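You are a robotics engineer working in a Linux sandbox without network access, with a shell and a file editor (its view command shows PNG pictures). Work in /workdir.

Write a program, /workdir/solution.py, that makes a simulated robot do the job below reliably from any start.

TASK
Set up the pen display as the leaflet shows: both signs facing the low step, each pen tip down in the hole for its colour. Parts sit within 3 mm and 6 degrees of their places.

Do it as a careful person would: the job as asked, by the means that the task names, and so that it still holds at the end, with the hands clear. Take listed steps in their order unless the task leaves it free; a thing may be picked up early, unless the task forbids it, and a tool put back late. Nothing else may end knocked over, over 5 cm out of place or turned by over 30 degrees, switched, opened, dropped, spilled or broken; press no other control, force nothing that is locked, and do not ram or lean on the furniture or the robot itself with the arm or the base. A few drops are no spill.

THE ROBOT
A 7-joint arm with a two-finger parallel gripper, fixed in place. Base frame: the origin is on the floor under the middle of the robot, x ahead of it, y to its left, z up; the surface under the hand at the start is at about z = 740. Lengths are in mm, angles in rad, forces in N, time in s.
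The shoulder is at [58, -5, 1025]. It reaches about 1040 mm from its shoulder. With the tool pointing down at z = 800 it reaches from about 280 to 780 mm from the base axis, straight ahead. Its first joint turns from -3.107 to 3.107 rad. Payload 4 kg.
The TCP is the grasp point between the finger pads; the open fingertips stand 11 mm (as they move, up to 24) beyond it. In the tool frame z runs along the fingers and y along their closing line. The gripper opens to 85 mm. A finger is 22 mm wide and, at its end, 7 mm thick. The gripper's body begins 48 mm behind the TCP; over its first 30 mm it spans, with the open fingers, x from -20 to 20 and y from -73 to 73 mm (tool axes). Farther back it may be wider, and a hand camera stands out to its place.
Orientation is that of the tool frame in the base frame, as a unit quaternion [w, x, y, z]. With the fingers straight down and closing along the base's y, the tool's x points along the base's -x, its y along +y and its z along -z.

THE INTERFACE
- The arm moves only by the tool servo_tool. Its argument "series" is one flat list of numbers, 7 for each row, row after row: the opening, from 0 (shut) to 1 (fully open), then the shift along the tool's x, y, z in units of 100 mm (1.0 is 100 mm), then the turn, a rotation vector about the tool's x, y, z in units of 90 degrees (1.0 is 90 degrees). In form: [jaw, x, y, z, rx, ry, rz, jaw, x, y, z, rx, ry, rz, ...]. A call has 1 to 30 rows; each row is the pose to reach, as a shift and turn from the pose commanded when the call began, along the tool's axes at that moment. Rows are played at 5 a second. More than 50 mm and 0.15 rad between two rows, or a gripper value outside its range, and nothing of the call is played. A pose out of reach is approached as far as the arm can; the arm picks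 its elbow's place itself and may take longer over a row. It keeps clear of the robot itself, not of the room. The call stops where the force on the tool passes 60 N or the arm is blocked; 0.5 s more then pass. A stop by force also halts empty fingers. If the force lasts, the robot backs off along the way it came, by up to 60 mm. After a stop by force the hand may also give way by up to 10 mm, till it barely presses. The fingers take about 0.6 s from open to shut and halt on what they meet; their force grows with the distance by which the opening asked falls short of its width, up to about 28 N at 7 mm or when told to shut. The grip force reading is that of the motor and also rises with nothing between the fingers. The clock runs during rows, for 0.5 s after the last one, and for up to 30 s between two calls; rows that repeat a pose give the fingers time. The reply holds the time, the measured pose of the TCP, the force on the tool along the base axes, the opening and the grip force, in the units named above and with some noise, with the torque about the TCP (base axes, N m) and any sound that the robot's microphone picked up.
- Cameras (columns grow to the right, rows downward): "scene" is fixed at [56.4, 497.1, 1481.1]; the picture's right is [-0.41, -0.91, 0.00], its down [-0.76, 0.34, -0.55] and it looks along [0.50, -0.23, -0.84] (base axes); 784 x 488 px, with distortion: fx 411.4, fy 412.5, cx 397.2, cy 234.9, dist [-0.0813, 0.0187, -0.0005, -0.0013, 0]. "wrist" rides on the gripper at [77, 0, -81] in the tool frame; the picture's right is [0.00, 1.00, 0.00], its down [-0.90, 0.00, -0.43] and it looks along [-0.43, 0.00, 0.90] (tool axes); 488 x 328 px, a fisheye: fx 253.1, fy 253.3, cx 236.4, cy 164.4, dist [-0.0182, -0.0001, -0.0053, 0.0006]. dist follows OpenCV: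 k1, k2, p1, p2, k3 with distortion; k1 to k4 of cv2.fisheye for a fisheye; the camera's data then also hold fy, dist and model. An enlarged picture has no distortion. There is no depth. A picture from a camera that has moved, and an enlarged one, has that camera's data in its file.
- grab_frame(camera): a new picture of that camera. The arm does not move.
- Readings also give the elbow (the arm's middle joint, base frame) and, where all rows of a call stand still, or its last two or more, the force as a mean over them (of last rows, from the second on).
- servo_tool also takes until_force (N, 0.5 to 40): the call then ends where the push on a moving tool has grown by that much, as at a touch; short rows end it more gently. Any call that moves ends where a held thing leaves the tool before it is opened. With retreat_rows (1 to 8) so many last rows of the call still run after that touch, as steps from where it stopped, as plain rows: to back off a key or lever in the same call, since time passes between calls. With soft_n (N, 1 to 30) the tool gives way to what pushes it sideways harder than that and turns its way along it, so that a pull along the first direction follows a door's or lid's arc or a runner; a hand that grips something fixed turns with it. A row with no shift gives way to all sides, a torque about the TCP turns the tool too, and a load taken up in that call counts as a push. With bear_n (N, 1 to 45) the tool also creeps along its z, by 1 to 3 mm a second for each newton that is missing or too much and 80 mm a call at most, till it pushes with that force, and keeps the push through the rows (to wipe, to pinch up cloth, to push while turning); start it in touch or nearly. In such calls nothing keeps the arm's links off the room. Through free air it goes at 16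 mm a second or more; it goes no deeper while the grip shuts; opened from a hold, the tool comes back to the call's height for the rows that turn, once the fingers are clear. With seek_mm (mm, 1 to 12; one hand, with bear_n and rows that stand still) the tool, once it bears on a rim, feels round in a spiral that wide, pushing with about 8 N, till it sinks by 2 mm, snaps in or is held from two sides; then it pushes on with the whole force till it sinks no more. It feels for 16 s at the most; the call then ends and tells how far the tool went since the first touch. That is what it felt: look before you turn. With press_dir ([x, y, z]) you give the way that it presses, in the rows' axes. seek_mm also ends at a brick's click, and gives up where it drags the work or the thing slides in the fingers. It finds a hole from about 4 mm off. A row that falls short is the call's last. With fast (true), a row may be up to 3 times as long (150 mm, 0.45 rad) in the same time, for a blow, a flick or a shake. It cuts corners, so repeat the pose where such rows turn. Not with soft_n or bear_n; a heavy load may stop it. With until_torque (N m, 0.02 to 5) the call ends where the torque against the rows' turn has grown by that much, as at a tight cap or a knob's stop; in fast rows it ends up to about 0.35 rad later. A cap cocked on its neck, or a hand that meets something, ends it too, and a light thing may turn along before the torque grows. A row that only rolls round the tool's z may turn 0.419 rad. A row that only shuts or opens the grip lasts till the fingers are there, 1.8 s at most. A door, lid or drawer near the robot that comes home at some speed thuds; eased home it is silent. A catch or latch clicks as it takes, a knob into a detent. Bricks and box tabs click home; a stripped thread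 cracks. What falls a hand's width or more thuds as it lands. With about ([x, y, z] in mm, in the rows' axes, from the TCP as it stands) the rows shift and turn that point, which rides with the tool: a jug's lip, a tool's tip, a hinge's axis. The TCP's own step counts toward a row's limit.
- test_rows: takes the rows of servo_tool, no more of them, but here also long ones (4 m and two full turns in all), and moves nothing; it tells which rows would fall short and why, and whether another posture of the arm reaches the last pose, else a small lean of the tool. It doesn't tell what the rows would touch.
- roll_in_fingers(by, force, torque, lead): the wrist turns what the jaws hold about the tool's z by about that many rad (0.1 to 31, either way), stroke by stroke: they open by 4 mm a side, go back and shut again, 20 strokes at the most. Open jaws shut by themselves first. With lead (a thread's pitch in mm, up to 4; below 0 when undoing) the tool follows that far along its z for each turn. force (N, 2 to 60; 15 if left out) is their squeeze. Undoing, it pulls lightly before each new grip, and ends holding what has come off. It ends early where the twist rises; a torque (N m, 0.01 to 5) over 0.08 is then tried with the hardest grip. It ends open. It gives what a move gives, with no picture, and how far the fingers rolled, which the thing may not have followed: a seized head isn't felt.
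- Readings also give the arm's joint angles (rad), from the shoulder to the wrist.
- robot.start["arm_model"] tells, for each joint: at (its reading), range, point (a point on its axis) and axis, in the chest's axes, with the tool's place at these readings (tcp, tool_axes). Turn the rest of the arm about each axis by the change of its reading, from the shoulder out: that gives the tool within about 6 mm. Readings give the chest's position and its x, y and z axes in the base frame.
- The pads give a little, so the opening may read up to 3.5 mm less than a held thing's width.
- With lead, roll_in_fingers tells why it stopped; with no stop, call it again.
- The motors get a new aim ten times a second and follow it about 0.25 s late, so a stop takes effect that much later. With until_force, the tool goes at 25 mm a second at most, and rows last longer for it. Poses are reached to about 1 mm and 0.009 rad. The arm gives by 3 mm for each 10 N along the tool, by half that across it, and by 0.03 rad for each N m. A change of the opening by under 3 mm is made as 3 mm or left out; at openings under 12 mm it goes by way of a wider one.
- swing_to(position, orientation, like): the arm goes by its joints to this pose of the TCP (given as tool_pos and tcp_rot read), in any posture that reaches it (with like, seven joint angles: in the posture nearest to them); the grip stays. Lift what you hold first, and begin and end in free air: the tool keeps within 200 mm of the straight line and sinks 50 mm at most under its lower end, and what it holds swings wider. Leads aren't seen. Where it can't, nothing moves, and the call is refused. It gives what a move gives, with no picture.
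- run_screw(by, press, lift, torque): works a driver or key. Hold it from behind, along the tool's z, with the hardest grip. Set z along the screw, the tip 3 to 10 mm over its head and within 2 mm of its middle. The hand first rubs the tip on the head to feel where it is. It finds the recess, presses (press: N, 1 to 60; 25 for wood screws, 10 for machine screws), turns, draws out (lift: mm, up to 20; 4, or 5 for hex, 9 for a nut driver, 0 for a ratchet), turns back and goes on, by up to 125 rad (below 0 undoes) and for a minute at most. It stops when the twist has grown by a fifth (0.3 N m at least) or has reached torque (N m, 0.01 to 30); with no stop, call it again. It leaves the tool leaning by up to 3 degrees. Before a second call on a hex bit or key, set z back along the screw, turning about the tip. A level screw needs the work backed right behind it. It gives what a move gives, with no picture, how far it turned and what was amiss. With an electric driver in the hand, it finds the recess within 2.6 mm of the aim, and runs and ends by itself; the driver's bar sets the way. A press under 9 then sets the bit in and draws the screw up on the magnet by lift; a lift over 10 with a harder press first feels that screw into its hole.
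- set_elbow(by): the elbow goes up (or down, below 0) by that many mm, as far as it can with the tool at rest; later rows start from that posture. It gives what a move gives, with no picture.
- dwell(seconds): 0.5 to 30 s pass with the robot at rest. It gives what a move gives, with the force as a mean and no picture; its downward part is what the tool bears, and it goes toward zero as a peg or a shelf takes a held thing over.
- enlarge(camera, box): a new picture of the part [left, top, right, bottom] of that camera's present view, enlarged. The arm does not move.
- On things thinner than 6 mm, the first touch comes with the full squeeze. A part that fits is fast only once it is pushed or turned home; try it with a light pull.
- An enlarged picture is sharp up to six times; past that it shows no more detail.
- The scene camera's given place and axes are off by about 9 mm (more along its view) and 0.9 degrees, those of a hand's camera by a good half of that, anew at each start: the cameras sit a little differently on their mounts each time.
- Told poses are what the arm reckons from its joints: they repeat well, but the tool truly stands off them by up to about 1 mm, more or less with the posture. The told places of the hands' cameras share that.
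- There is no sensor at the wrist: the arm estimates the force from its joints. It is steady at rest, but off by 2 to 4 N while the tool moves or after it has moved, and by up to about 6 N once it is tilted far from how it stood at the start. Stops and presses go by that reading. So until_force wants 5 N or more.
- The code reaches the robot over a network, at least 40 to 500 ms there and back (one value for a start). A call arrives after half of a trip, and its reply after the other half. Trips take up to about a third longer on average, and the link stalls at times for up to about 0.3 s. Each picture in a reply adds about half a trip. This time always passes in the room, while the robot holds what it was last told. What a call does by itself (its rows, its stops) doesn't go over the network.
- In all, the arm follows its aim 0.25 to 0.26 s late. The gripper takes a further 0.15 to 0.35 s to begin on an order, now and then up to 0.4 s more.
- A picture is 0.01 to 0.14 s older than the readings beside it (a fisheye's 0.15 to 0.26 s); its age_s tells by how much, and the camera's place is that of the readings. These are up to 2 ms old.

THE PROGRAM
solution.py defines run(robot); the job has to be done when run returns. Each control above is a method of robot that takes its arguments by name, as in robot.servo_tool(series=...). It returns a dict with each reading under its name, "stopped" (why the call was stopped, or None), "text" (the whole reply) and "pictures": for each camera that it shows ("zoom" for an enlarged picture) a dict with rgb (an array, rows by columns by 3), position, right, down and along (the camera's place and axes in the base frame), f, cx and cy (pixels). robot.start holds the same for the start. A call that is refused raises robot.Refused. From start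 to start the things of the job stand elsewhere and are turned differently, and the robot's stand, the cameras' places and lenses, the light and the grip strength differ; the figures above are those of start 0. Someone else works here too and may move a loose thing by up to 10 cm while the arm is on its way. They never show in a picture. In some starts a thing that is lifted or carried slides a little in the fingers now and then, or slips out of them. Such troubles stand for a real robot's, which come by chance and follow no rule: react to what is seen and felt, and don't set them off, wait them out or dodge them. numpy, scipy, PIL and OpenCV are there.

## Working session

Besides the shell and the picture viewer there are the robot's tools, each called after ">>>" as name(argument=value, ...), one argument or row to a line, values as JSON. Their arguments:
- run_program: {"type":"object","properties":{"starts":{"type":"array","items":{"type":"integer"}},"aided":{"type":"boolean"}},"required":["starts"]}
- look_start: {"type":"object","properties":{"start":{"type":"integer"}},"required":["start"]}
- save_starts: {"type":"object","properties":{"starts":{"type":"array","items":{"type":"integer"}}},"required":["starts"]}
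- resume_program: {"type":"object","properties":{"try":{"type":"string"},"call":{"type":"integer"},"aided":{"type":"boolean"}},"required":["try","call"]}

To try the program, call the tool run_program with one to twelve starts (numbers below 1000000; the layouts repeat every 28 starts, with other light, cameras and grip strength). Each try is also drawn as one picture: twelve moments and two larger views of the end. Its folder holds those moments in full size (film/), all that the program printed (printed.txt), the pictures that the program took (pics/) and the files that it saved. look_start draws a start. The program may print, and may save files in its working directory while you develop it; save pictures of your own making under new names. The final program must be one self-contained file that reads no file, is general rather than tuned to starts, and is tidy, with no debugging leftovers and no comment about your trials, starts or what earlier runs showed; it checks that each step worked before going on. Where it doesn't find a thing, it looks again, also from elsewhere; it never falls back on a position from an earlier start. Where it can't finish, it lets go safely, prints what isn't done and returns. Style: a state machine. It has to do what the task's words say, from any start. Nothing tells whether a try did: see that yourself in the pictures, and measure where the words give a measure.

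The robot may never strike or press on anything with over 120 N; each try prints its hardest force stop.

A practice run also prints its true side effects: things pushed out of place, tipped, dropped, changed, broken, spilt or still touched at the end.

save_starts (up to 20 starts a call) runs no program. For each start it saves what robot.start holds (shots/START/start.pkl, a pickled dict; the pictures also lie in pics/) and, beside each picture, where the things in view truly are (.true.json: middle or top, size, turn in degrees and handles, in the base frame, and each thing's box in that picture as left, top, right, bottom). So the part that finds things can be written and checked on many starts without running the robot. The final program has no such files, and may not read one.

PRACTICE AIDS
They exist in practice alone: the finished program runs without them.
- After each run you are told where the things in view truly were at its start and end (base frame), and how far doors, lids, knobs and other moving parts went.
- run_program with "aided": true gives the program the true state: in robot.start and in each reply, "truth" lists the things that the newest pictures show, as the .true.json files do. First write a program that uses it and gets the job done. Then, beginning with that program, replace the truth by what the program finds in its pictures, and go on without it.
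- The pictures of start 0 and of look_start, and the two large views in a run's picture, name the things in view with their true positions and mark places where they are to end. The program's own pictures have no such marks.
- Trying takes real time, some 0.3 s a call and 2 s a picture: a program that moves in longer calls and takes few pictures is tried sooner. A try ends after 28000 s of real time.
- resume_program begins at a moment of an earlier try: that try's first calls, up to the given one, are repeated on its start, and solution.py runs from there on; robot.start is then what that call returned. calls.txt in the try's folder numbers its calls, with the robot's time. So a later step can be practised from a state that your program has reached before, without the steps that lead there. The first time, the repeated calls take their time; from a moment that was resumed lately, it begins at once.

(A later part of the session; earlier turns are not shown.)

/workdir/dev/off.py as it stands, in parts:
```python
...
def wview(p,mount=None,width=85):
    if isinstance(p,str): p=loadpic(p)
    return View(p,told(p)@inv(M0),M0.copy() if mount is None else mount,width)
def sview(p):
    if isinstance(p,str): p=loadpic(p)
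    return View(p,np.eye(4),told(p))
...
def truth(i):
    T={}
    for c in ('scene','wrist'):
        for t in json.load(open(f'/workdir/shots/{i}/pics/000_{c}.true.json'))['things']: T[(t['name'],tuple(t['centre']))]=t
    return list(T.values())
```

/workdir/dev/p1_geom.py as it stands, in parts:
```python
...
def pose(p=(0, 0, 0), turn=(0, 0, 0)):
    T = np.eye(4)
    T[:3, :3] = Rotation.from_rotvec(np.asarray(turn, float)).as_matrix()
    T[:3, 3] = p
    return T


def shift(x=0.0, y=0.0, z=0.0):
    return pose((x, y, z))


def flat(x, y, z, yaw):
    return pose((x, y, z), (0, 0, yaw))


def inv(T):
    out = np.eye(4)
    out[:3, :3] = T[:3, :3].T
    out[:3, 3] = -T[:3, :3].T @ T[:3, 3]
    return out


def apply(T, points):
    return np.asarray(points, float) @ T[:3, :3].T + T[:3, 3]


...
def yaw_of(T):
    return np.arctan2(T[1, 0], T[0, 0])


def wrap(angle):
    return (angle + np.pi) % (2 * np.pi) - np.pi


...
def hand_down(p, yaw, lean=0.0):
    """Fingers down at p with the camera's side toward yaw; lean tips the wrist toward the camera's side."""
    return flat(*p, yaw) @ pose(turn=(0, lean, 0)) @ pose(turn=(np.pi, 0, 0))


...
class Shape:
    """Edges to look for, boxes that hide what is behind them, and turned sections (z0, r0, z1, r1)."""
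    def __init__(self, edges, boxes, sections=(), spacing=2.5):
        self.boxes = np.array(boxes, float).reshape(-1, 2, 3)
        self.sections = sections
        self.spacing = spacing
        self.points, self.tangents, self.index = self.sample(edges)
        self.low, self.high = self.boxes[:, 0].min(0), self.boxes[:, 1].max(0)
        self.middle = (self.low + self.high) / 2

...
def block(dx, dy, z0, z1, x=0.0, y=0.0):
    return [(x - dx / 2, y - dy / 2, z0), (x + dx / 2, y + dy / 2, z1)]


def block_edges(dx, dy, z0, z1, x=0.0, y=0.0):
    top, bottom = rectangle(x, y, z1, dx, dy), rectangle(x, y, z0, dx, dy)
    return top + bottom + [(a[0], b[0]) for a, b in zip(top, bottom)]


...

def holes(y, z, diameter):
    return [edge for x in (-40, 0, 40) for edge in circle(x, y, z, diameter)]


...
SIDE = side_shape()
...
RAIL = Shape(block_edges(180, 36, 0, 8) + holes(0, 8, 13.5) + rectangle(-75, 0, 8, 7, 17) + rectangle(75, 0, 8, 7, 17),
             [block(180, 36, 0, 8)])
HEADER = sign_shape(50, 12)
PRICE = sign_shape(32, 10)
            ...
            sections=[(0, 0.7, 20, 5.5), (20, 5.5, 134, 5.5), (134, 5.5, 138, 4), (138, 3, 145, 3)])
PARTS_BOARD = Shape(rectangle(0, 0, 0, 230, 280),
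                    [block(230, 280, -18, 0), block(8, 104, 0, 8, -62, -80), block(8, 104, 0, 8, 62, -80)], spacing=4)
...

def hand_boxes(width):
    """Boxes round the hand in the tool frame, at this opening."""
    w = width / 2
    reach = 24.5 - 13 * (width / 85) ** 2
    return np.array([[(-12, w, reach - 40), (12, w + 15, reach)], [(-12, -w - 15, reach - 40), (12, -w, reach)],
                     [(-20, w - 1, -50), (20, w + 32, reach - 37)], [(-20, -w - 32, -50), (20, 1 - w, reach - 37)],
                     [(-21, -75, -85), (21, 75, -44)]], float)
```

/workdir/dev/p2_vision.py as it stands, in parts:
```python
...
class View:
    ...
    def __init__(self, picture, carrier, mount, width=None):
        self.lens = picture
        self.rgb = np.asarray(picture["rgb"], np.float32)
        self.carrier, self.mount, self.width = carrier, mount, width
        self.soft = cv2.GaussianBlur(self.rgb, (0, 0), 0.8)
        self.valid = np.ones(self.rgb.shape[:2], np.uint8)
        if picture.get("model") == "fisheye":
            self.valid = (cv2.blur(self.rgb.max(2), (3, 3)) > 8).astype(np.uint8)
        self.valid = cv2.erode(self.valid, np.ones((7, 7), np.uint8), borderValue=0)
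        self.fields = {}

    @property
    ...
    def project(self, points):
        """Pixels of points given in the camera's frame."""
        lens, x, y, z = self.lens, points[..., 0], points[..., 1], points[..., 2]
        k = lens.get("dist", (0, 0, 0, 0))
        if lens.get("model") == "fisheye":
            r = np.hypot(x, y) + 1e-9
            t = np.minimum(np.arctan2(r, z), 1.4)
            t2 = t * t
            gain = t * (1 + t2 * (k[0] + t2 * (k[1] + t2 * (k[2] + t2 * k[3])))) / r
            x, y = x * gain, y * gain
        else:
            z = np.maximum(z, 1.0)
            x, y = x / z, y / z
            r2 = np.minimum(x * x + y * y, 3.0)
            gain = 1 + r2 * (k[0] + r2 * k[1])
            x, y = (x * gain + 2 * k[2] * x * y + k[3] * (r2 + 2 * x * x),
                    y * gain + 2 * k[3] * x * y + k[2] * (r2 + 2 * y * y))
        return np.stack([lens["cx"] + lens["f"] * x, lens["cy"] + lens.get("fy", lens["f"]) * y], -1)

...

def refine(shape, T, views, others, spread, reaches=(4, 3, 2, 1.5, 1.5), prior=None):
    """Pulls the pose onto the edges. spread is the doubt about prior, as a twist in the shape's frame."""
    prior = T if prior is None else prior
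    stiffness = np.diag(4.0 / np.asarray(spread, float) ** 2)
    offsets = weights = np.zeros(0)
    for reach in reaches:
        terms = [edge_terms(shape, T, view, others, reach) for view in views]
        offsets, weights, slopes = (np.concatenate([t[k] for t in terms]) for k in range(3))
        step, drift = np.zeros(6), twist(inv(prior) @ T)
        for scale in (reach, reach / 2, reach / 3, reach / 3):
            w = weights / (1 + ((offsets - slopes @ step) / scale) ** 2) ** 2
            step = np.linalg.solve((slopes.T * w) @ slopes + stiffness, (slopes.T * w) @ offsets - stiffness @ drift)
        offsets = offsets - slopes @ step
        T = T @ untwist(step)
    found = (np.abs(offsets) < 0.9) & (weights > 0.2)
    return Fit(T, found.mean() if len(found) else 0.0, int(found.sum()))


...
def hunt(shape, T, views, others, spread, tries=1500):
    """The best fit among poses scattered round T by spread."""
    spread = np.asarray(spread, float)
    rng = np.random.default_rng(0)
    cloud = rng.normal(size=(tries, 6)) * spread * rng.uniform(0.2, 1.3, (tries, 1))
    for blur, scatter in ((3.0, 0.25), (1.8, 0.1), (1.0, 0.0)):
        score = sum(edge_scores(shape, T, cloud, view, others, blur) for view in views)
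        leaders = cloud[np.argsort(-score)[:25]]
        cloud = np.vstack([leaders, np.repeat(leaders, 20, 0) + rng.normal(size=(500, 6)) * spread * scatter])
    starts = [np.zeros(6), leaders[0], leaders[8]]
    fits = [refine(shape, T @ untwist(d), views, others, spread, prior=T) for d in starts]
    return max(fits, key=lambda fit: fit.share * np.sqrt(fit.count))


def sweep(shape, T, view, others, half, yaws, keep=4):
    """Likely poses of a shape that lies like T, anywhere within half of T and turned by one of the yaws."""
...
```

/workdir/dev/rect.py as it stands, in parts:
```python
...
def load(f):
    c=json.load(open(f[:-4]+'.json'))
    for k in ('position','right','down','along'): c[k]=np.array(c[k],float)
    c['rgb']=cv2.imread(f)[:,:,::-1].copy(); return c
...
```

View /workdir/dev/a.png

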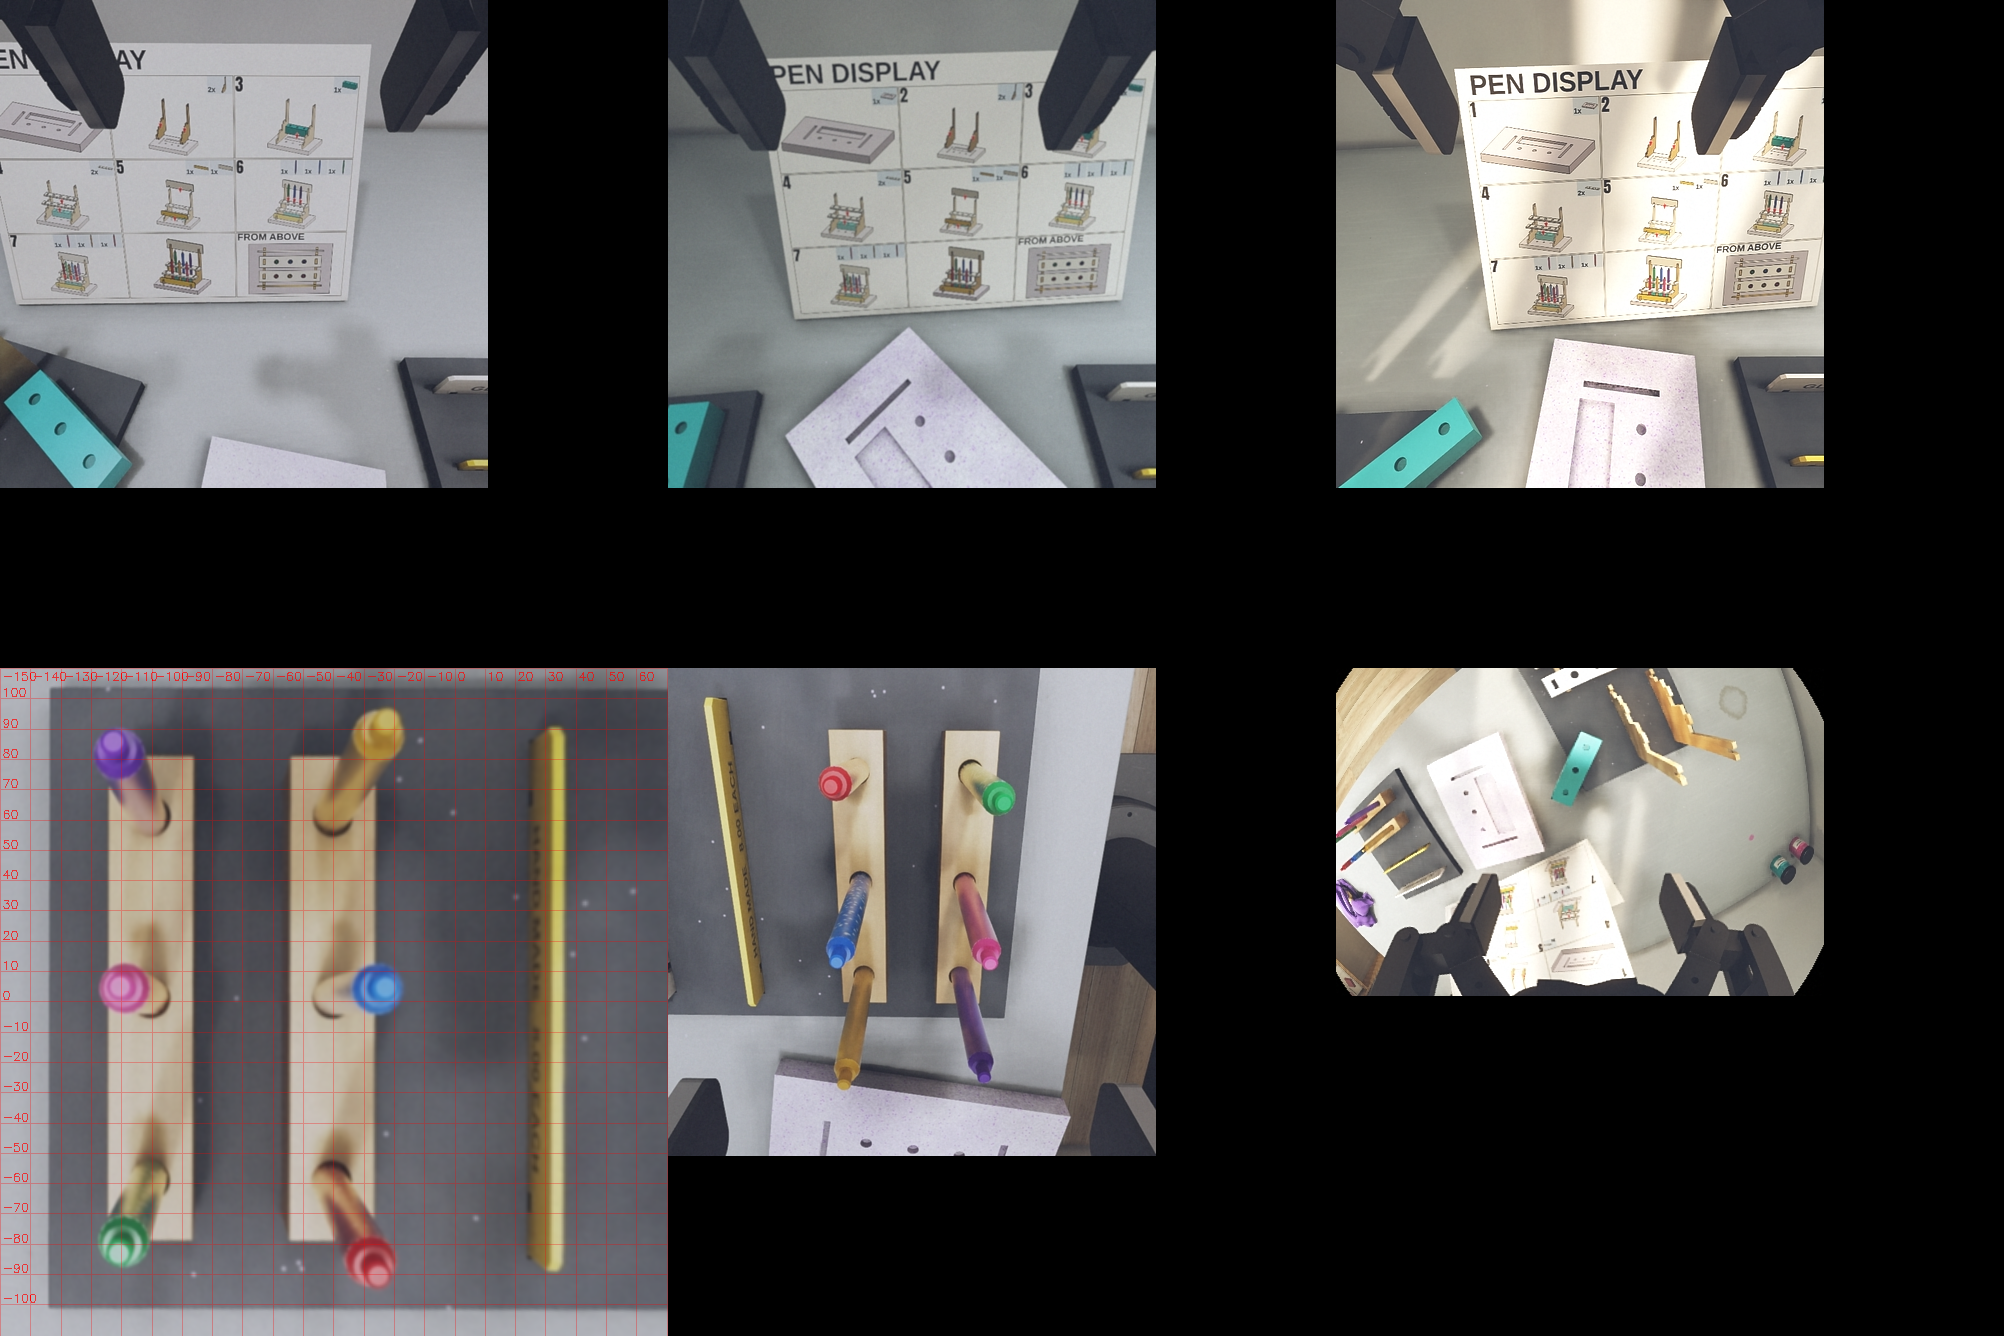

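```bash
cd /workdir/dev; python3 - <<'E'
s=open('p1_geom.py').read()
s=s.replace('''        self.sections = sections
''','''        self.edges, self.sections = edges, sections
''')
a=s.index('PARTS_BOARD = Shape'); b=s.index('def hand_boxes')
s=s[:a]+'''PARTS_BOARD = Shape(block_edges(230, 280, -18, 0),
                    [block(230, 280, -18, 0), block(8, 104, 0, 8, -62, -80), block(8, 104, 0, 8, 62, -80)], spacing=4)
PEN_BOARD = Shape(block_edges(230, 280, -18, 0) + block_edges(160, 28, 0, 40, y=-100) + block_edges(160, 28, 0, 40, y=-40),
                  [block(230, 280, -18, 0), block(160, 28, 0, 40, y=-100), block(160, 28, 0, 40, y=-40)], spacing=4)


'''+s[b:]
s=s.replace('''def holes(y, z''','''def joined(pieces):
    """One shape made of several, each given with its shift."""
    edges = [(np.add(a, at), np.add(b, at)) for shape, at in pieces for a, b in shape.edges]
    return Shape(edges, np.vstack([shape.boxes + at for shape, at in pieces]), spacing=4)


def holes(y, z''')
open('p1_geom.py','w').write(s)
s=open('p2_vision.py').read()
s=s.replace('''        return np.stack([lens["cx"] + lens["f"] * x, lens["cy"] + lens.get("fy", lens["f"]) * y], -1)''','''        return np.stack([lens["cx"] + lens["f"] * x, lens["cy"] + lens.get("fy", lens["f"]) * y], -1) - self.corner''')
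s=s.replace('''        self.fields = {}
''','''        self.corner = 0.5 if "model" in picture else 0.0
        self.fields = {}
''')
s=s.replace('''def refine(shape''','''def doubt(shifts, turns, pivot=(0, 0, 0)):
    """Maps unit errors to twists of a shape that may shift by so much and turn by so much about the pivot."""
    spread = np.diag(np.r_[np.ones(3) * shifts, np.ones(3) * turns])
    spread[:3, 3:] = np.cross(np.asarray(pivot, float), spread[3:, 3:]).T
    return spread


def refine(shape''')
s=s.replace('''spread is the doubt about prior, as a twist in the shape's frame."""''','''spread is the doubt about the prior pose."""''')
s=s.replace("np.diag(4.0 / np.asarray(spread, float) ** 2)","4.0 * np.linalg.inv(spread @ spread.T)")
s=s.replace('''    spread = np.asarray(spread, float)
    rng''','''    rng''')
s=s.replace("rng.normal(size=(tries, 6)) * spread *","rng.normal(size=(tries, 6)) @ spread.T *").replace("rng.normal(size=(500, 6)) * spread * scatter","rng.normal(size=(500, 6)) @ spread.T * scatter")
open('p2_vision.py','w').write(s)
E
cat > t.py <<'E'
from off import *
PARTS_KIT=joined([(PARTS_BOARD,(0,0,0)),(RAIL,(0,-109,8)),(RAIL,(0,-52,8)),(SIDE,(0,55,0)),(SIDE,(-75,55,0))])
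PEN_KIT=joined([(PEN_BOARD,(0,0,0)),(PRICE,(0,40,-8)),(HEADER,(0,105,-8))])
for i in range(28):
    s=pickle.load(open(f'/workdir/shots/{i}/start.pkl','rb')); tr=truth(i)
    def P(t,z): return flat(t['centre'][0],t['centre'][1],z,np.radians(t['yaw']))
    g=lambda n:[t for t in tr if t['name']==n]
    Q=P(g('price sign')[0],758)@shift(0,-40)
    rl=[P(t,766)@shift(0,y) for t in g('pen rail') for y in (52,109)]
    out=f'{i:2d} '
    for v in (sview(s['pictures']['scene']),wview(s['pictures']['wrist'])):
      t0=time.time()
      c=sweep(PARTS_BOARD,flat(400,300,758,0),v,[],650,np.arange(0,np.pi,0.05),keep=8)
      for shape,tt in ((PEN_KIT,[Q]),(PARTS_KIT,rl)):
        fits=[refine(shape,T@flat(0,0,0,a),[v],[],doubt([5,5,8],[.015,.015,.05])) for T in c for a in (0,np.pi)]
        fits.sort(key=lambda f:-f.share*np.sqrt(f.count)); f=fits[0]
        dd=lambda f:min([np.linalg.norm(f.T[:2,3]-T[:2,3])+100*abs(wrap(yaw_of(f.T)-yaw_of(T))) for T in tt]+[999])
        w=[x for x in fits if dd(x)>50]
        out+=f"| {dd(f):4.0f} s{f.share:.2f} n{f.count:3d} wrong {w[0].share:.2f}"
      out+=f' {time.time()-t0:.0f}s||'
    print(out)
E
python3 t.py
```

```text
 0 |  833 s0.57 n492 wrong 0.57|    7 s0.89 n1274 wrong 0.53 2s|||    3 s0.86 n736 wrong 0.49|  827 s0.51 n564 wrong 0.51 3s||
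 1 |   13 s0.93 n880 wrong 0.65|   13 s0.95 n1006 wrong 0.54 3s|||  556 s0.56 n427 wrong 0.56|    3 s0.85 n916 wrong 0.48 2s||
 2 |   18 s0.66 n658 wrong 0.49|    7 s0.92 n1348 wrong 0.48 2s|||  233 s0.44 n399 wrong 0.44|  733 s0.45 n461 wrong 0.45 2s||
 3 |    7 s0.84 n783 wrong 0.55|  889 s0.53 n738 wrong 0.53 2s|||    5 s0.73 n497 wrong 0.61|    5 s0.82 n975 wrong 0.56 2s||
 4 |    9 s0.93 n943 wrong 0.54|   16 s0.94 n1330 wrong 0.42 2s|||    6 s0.49 n326 wrong 0.59|   17 s0.65 n161 wrong 0.49 2s||
 5 |    8 s0.89 n890 wrong 0.52|    5 s0.79 n1198 wrong 0.42 2s|||    7 s0.93 n723 wrong 0.49|  563 s0.34 n454 wrong 0.34 2s||
 6 |   15 s0.86 n863 wrong 0.58|   11 s0.85 n1195 wrong 0.44 2s|||   11 s0.69 n622 wrong 0.46|  569 s0.38 n500 wrong 0.38 2s||
 7 |   11 s0.92 n867 wrong 0.55|    8 s0.89 n1242 wrong 0.42 2s|||    9 s0.89 n366 wrong 0.71|  873 s0.71 n325 wrong 0.71 2s||
 8 |   16 s0.84 n825 wrong 0.50|   12 s0.89 n1222 wrong 0.45 2s|||   10 s0.91 n693 wrong 0.53|   13 s0.88 n1118 wrong 0.46 3s||
 9 |    7 s0.86 n813 wrong 0.50|   13 s0.80 n1211 wrong 0.44 2s|||    9 s0.74 n370 wrong 0.70|  746 s0.67 n293 wrong 0.67 2s||
10 |   10 s0.87 n799 wrong 0.45|   11 s0.88 n1290 wrong 0.42 2s|||  563 s0.55 n422 wrong 0.55|    7 s0.84 n1094 wrong 0.50 2s||
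11 |   16 s0.92 n858 wrong 0.53|   10 s0.88 n1241 wrong 0.43 2s|||   10 s0.62 n500 wrong 0.48|  867 s0.42 n424 wrong 0.42 2s||
12 |    8 s0.93 n882 wrong 0.61|    6 s0.91 n1267 wrong 0.47 2s|||    5 s0.95 n355 wrong 0.72|    6 s0.90 n1107 wrong 0.63 2s||
13 |   24 s0.76 n701 wrong 0.46|   14 s0.89 n1045 wrong 0.40 2s|||    3 s0.76 n657 wrong 0.41|  875 s0.42 n503 wrong 0.42 2s||
14 |    9 s0.91 n862 wrong 0.54|    8 s0.94 n1285 wrong 0.50 2s|||    6 s0.78 n669 wrong 0.54|    6 s0.81 n957 wrong 0.52 2s||
15 |   12 s0.93 n881 wrong 0.61|    8 s0.94 n1448 wrong 0.51 2s|||    5 s0.83 n794 wrong 0.48|  866 s0.48 n643 wrong 0.48 2s||
16 |   13 s0.90 n874 wrong 0.50|   22 s0.83 n1234 wrong 0.43 2s|||  745 s0.44 n352 wrong 0.44|    8 s0.88 n1024 wrong 0.35 2s||
17 |    8 s0.93 n863 wrong 0.52|   10 s0.96 n995 wrong 0.52 3s|||    9 s0.57 n443 wrong 0.53|  859 s0.46 n535 wrong 0.46 2s||
18 |  668 s0.45 n454 wrong 0.45|   17 s0.47 n704 wrong 0.35 2s|||    9 s0.73 n457 wrong 0.53|  861 s0.56 n490 wrong 0.56 3s||
19 |   19 s0.80 n791 wrong 0.52|   24 s0.81 n1155 wrong 0.45 3s|||   10 s0.82 n759 wrong 0.49|  860 s0.43 n553 wrong 0.43 3s||
20 |    9 s0.80 n809 wrong 0.55|    7 s0.93 n1147 wrong 0.45 3s|||  799 s0.49 n394 wrong 0.49|    2 s0.87 n1175 wrong 0.44 3s||
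21 |   10 s0.73 n681 wrong 0.52|    4 s0.89 n1173 wrong 0.43 2s|||    6 s0.93 n710 wrong 0.56|  863 s0.48 n546 wrong 0.48 3s||
22 |  205 s0.50 n481 wrong 0.50|   12 s0.84 n1102 wrong 0.45 2s|||    7 s0.84 n849 wrong 0.49|  866 s0.47 n656 wrong 0.47 3s||
23 |  568 s0.45 n399 wrong 0.45|   16 s0.86 n1029 wrong 0.36 2s|||    8 s0.90 n479 wrong 0.66|  850 s0.67 n457 wrong 0.67 2s||
24 |    5 s0.88 n823 wrong 0.49|    4 s0.88 n1168 wrong 0.41 2s|||    6 s0.78 n454 wrong 0.68|  870 s0.57 n432 wrong 0.57 2s||
25 |   16 s0.81 n727 wrong 0.50|   51 s0.55 n827 wrong 0.55 2s|||    3 s0.72 n643 wrong 0.51|  842 s0.44 n552 wrong 0.44 2s||
26 |   13 s0.72 n706 wrong 0.54|    1 s0.78 n948 wrong 0.50 2s|||  324 s0.60 n398 wrong 0.60|  824 s0.53 n464 wrong 0.53 3s||
27 |   14 s0.90 n848 wrong 0.57|   15 s0.87 n1263 wrong 0.47 3s|||   10 s0.65 n604 wrong 0.40|  890 s0.38 n493 wrong 0.38 3s||
```

```bash
cd /workdir/dev; cat > t.py <<'E'
from off import *
S=np.array([60,0,1024.7])
def d(T): return np.linalg.norm(apply(T,[0,0,-309.5])-S)
for i in range(28):
    tr=truth(i); s=pickle.load(open(f'/workdir/shots/{i}/start.pkl','rb'))
    def P(t,z): return flat(t['centre'][0],t['centre'][1],z,np.radians(t['yaw']))
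    g=lambda n:[t for t in tr if t['name']==n]
    Q=P(g('price sign')[0],758)@shift(0,-40); B=P(g('resin base')[0],764)
    H=Q@shift(0,105,-8); o=f'{i:2d} sh{np.array(s["arm_model"]["point"][0][:2])} '
    for x,l in ((0,0),(-30,0),(-30,-.4)):
        G=hand_down([x,0,58],0,l)
        o+=f'H{x},{l}: {d(shift(0,0,12)@H@G):.0f}/{d(B@shift(0,57,166+30)@G):.0f} '
    o+=f" price {d(Q@shift(0,40,10)@hand_down([0,0,40],0)):.0f} red {d(Q@shift(60,-40,50)@hand_down([0,0,125],0)):.0f}"
    o+=f" backpen {max(d(B@shift(x,24,100)@hand_down([0,0,125],0)) for x in (-40,40)):.0f}"
    G=hand_down([0,6,70],-np.pi/2,.35)
    o+=f" side {max(d(B@shift(x,0,30)@G) for x in (-75,75)):.0f}"
    o+=f" sidepick {max([d(P(t,758+30)@G) for t in g('stepped side')]+[0]):.0f} riser {d(P(g('riser block')[0],758+60)@hand_down([0,0,40],0)):.0f}"
    o+=f" near {min([d(P(t,766)@hand_down([0,0,20],0)) for t in g('pen rail')]+[999]):.0f} {d(Q@shift(0,-100,0)@hand_down([0,0,125],0)):.0f}"
    print(o)
E
python3 t.py
```

```text
 0 sh[60.  0.] H0,0: 551/480 H-30,0: 542/460 H-30,-0.4: 517/378  price 489 red 488 backpen 478 side 416 sidepick 609 riser 559 near 506 392
 1 sh[60.  0.] H0,0: 776/690 H-30,0: 764/716 H-30,-0.4: 726/816  price 716 red 704 backpen 721 side 752 sidepick 669 riser 693 near 566 610
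 2 sh[60.  0.] H0,0: 702/559 H-30,0: 697/553 H-30,-0.4: 684/528  price 638 red 612 backpen 583 side 656 sidepick 747 riser 719 near 642 523
 3 sh[60.  0.] H0,0: 721/607 H-30,0: 707/630 H-30,-0.4: 660/716  price 663 red 663 backpen 610 side 553 sidepick 632 riser 619 near 527 567
 4 sh[60.  0.] H0,0: 573/588 H-30,0: 559/593 H-30,-0.4: 513/612  price 517 red 530 backpen 552 side 393 sidepick 585 riser 527 near 481 432
 5 sh[60.  0.] H0,0: 616/577 H-30,0: 608/554 H-30,-0.4: 584/458  price 554 red 544 backpen 607 side 652 sidepick 607 riser 609 near 500 450
 6 sh[60.  0.] H0,0: 698/572 H-30,0: 686/575 H-30,-0.4: 647/592  price 638 red 633 backpen 590 side 664 sidepick 578 riser 604 near 478 538
 7 sh[60.  0.] H0,0: 666/481 H-30,0: 656/494 H-30,-0.4: 621/545  price 606 red 599 backpen 504 side 563 sidepick 565 riser 587 near 460 504
 8 sh[60.  0.] H0,0: 551/569 H-30,0: 542/578 H-30,-0.4: 517/614  price 489 red 488 backpen 540 side 397 sidepick 600 riser 579 near 492 392
 9 sh[60.  0.] H0,0: 642/588 H-30,0: 632/568 H-30,-0.4: 601/485  price 581 red 575 backpen 585 side 511 sidepick 592 riser 585 near 486 479
10 sh[60.  0.] H0,0: 597/589 H-30,0: 592/576 H-30,-0.4: 587/525  price 531 red 511 backpen 570 side 454 sidepick 693 riser 664 near 588 422
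11 sh[60.  0.] H0,0: 712/610 H-30,0: 700/602 H-30,-0.4: 664/570  price 651 red 643 backpen 583 side 446 sidepick 617 riser 643 near 514 548
12 sh[60.  0.] H0,0: 641/513 H-30,0: 630/492 H-30,-0.4: 596/399  price 580 red 576 backpen 540 side 576 sidepick 579 riser 600 near 475 480
13 sh[60.  0.] H0,0: 759/606 H-30,0: 749/582 H-30,-0.4: 716/483  price 698 red 683 backpen 637 side 682 sidepick 647 riser 683 near 546 590
14 sh[60.  0.] H0,0: 717/680 H-30,0: 707/706 H-30,-0.4: 678/807  price 655 red 641 backpen 700 side 690 sidepick 719 riser 672 near 617 547
15 sh[60.  0.] H0,0: 711/680 H-30,0: 704/655 H-30,-0.4: 684/546  price 648 red 627 backpen 693 side 663 sidepick 706 riser 706 near 601 536
16 sh[60.  0.] H0,0: 618/490 H-30,0: 608/514 H-30,-0.4: 580/604  price 556 red 550 backpen 504 side 490 sidepick 557 riser 539 near 451 455
17 sh[60.  0.] H0,0: 633/565 H-30,0: 622/567 H-30,-0.4: 589/578  price 572 red 568 backpen 581 side 654 sidepick 668 riser 580 near 570 472
18 sh[60.  0.] H0,0: 635/592 H-30,0: 633/616 H-30,-0.4: 636/706  price 569 red 539 backpen 623 side 667 sidepick 668 riser 655 near 562 455
19 sh[60.  0.] H0,0: 653/616 H-30,0: 645/622 H-30,-0.4: 622/649  price 591 red 577 backpen 583 side 432 sidepick 576 riser 590 near 470 484
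20 sh[60.  0.] H0,0: 706/617 H-30,0: 696/643 H-30,-0.4: 664/742  price 645 red 634 backpen 640 side 646 sidepick 621 riser 702 near 533 540
21 sh[60.  0.] H0,0: 678/617 H-30,0: 665/591 H-30,-0.4: 625/479  price 618 red 616 backpen 635 side 621 sidepick 535 riser 576 near 430 520
22 sh[60.  0.] H0,0: 672/654 H-30,0: 658/646 H-30,-0.4: 610/616  price 615 red 619 backpen 627 side 490 sidepick 507 riser 548 near 404 523
23 sh[60.  0.] H0,0: 736/590 H-30,0: 726/615 H-30,-0.4: 696/711  price 674 red 659 backpen 605 side 585 sidepick 590 riser 623 near 486 566
24 sh[60.  0.] H0,0: 683/615 H-30,0: 673/640 H-30,-0.4: 643/732  price 622 red 611 backpen 625 side 588 sidepick 567 riser 591 near 463 517
25 sh[60.  0.] H0,0: 688/504 H-30,0: 677/481 H-30,-0.4: 644/376  price 627 red 618 backpen 521 side 514 sidepick 591 riser 576 near 484 524
26 sh[60.  0.] H0,0: 689/540 H-30,0: 680/515 H-30,-0.4: 651/407  price 627 red 615 backpen 559 side 559 sidepick 638 riser 554 near 532 521
27 sh[60.  0.] H0,0: 691/543 H-30,0: 679/519 H-30,-0.4: 638/412  price 632 red 628 backpen 567 side 585 sidepick 554 riser 547 near 449 533
```

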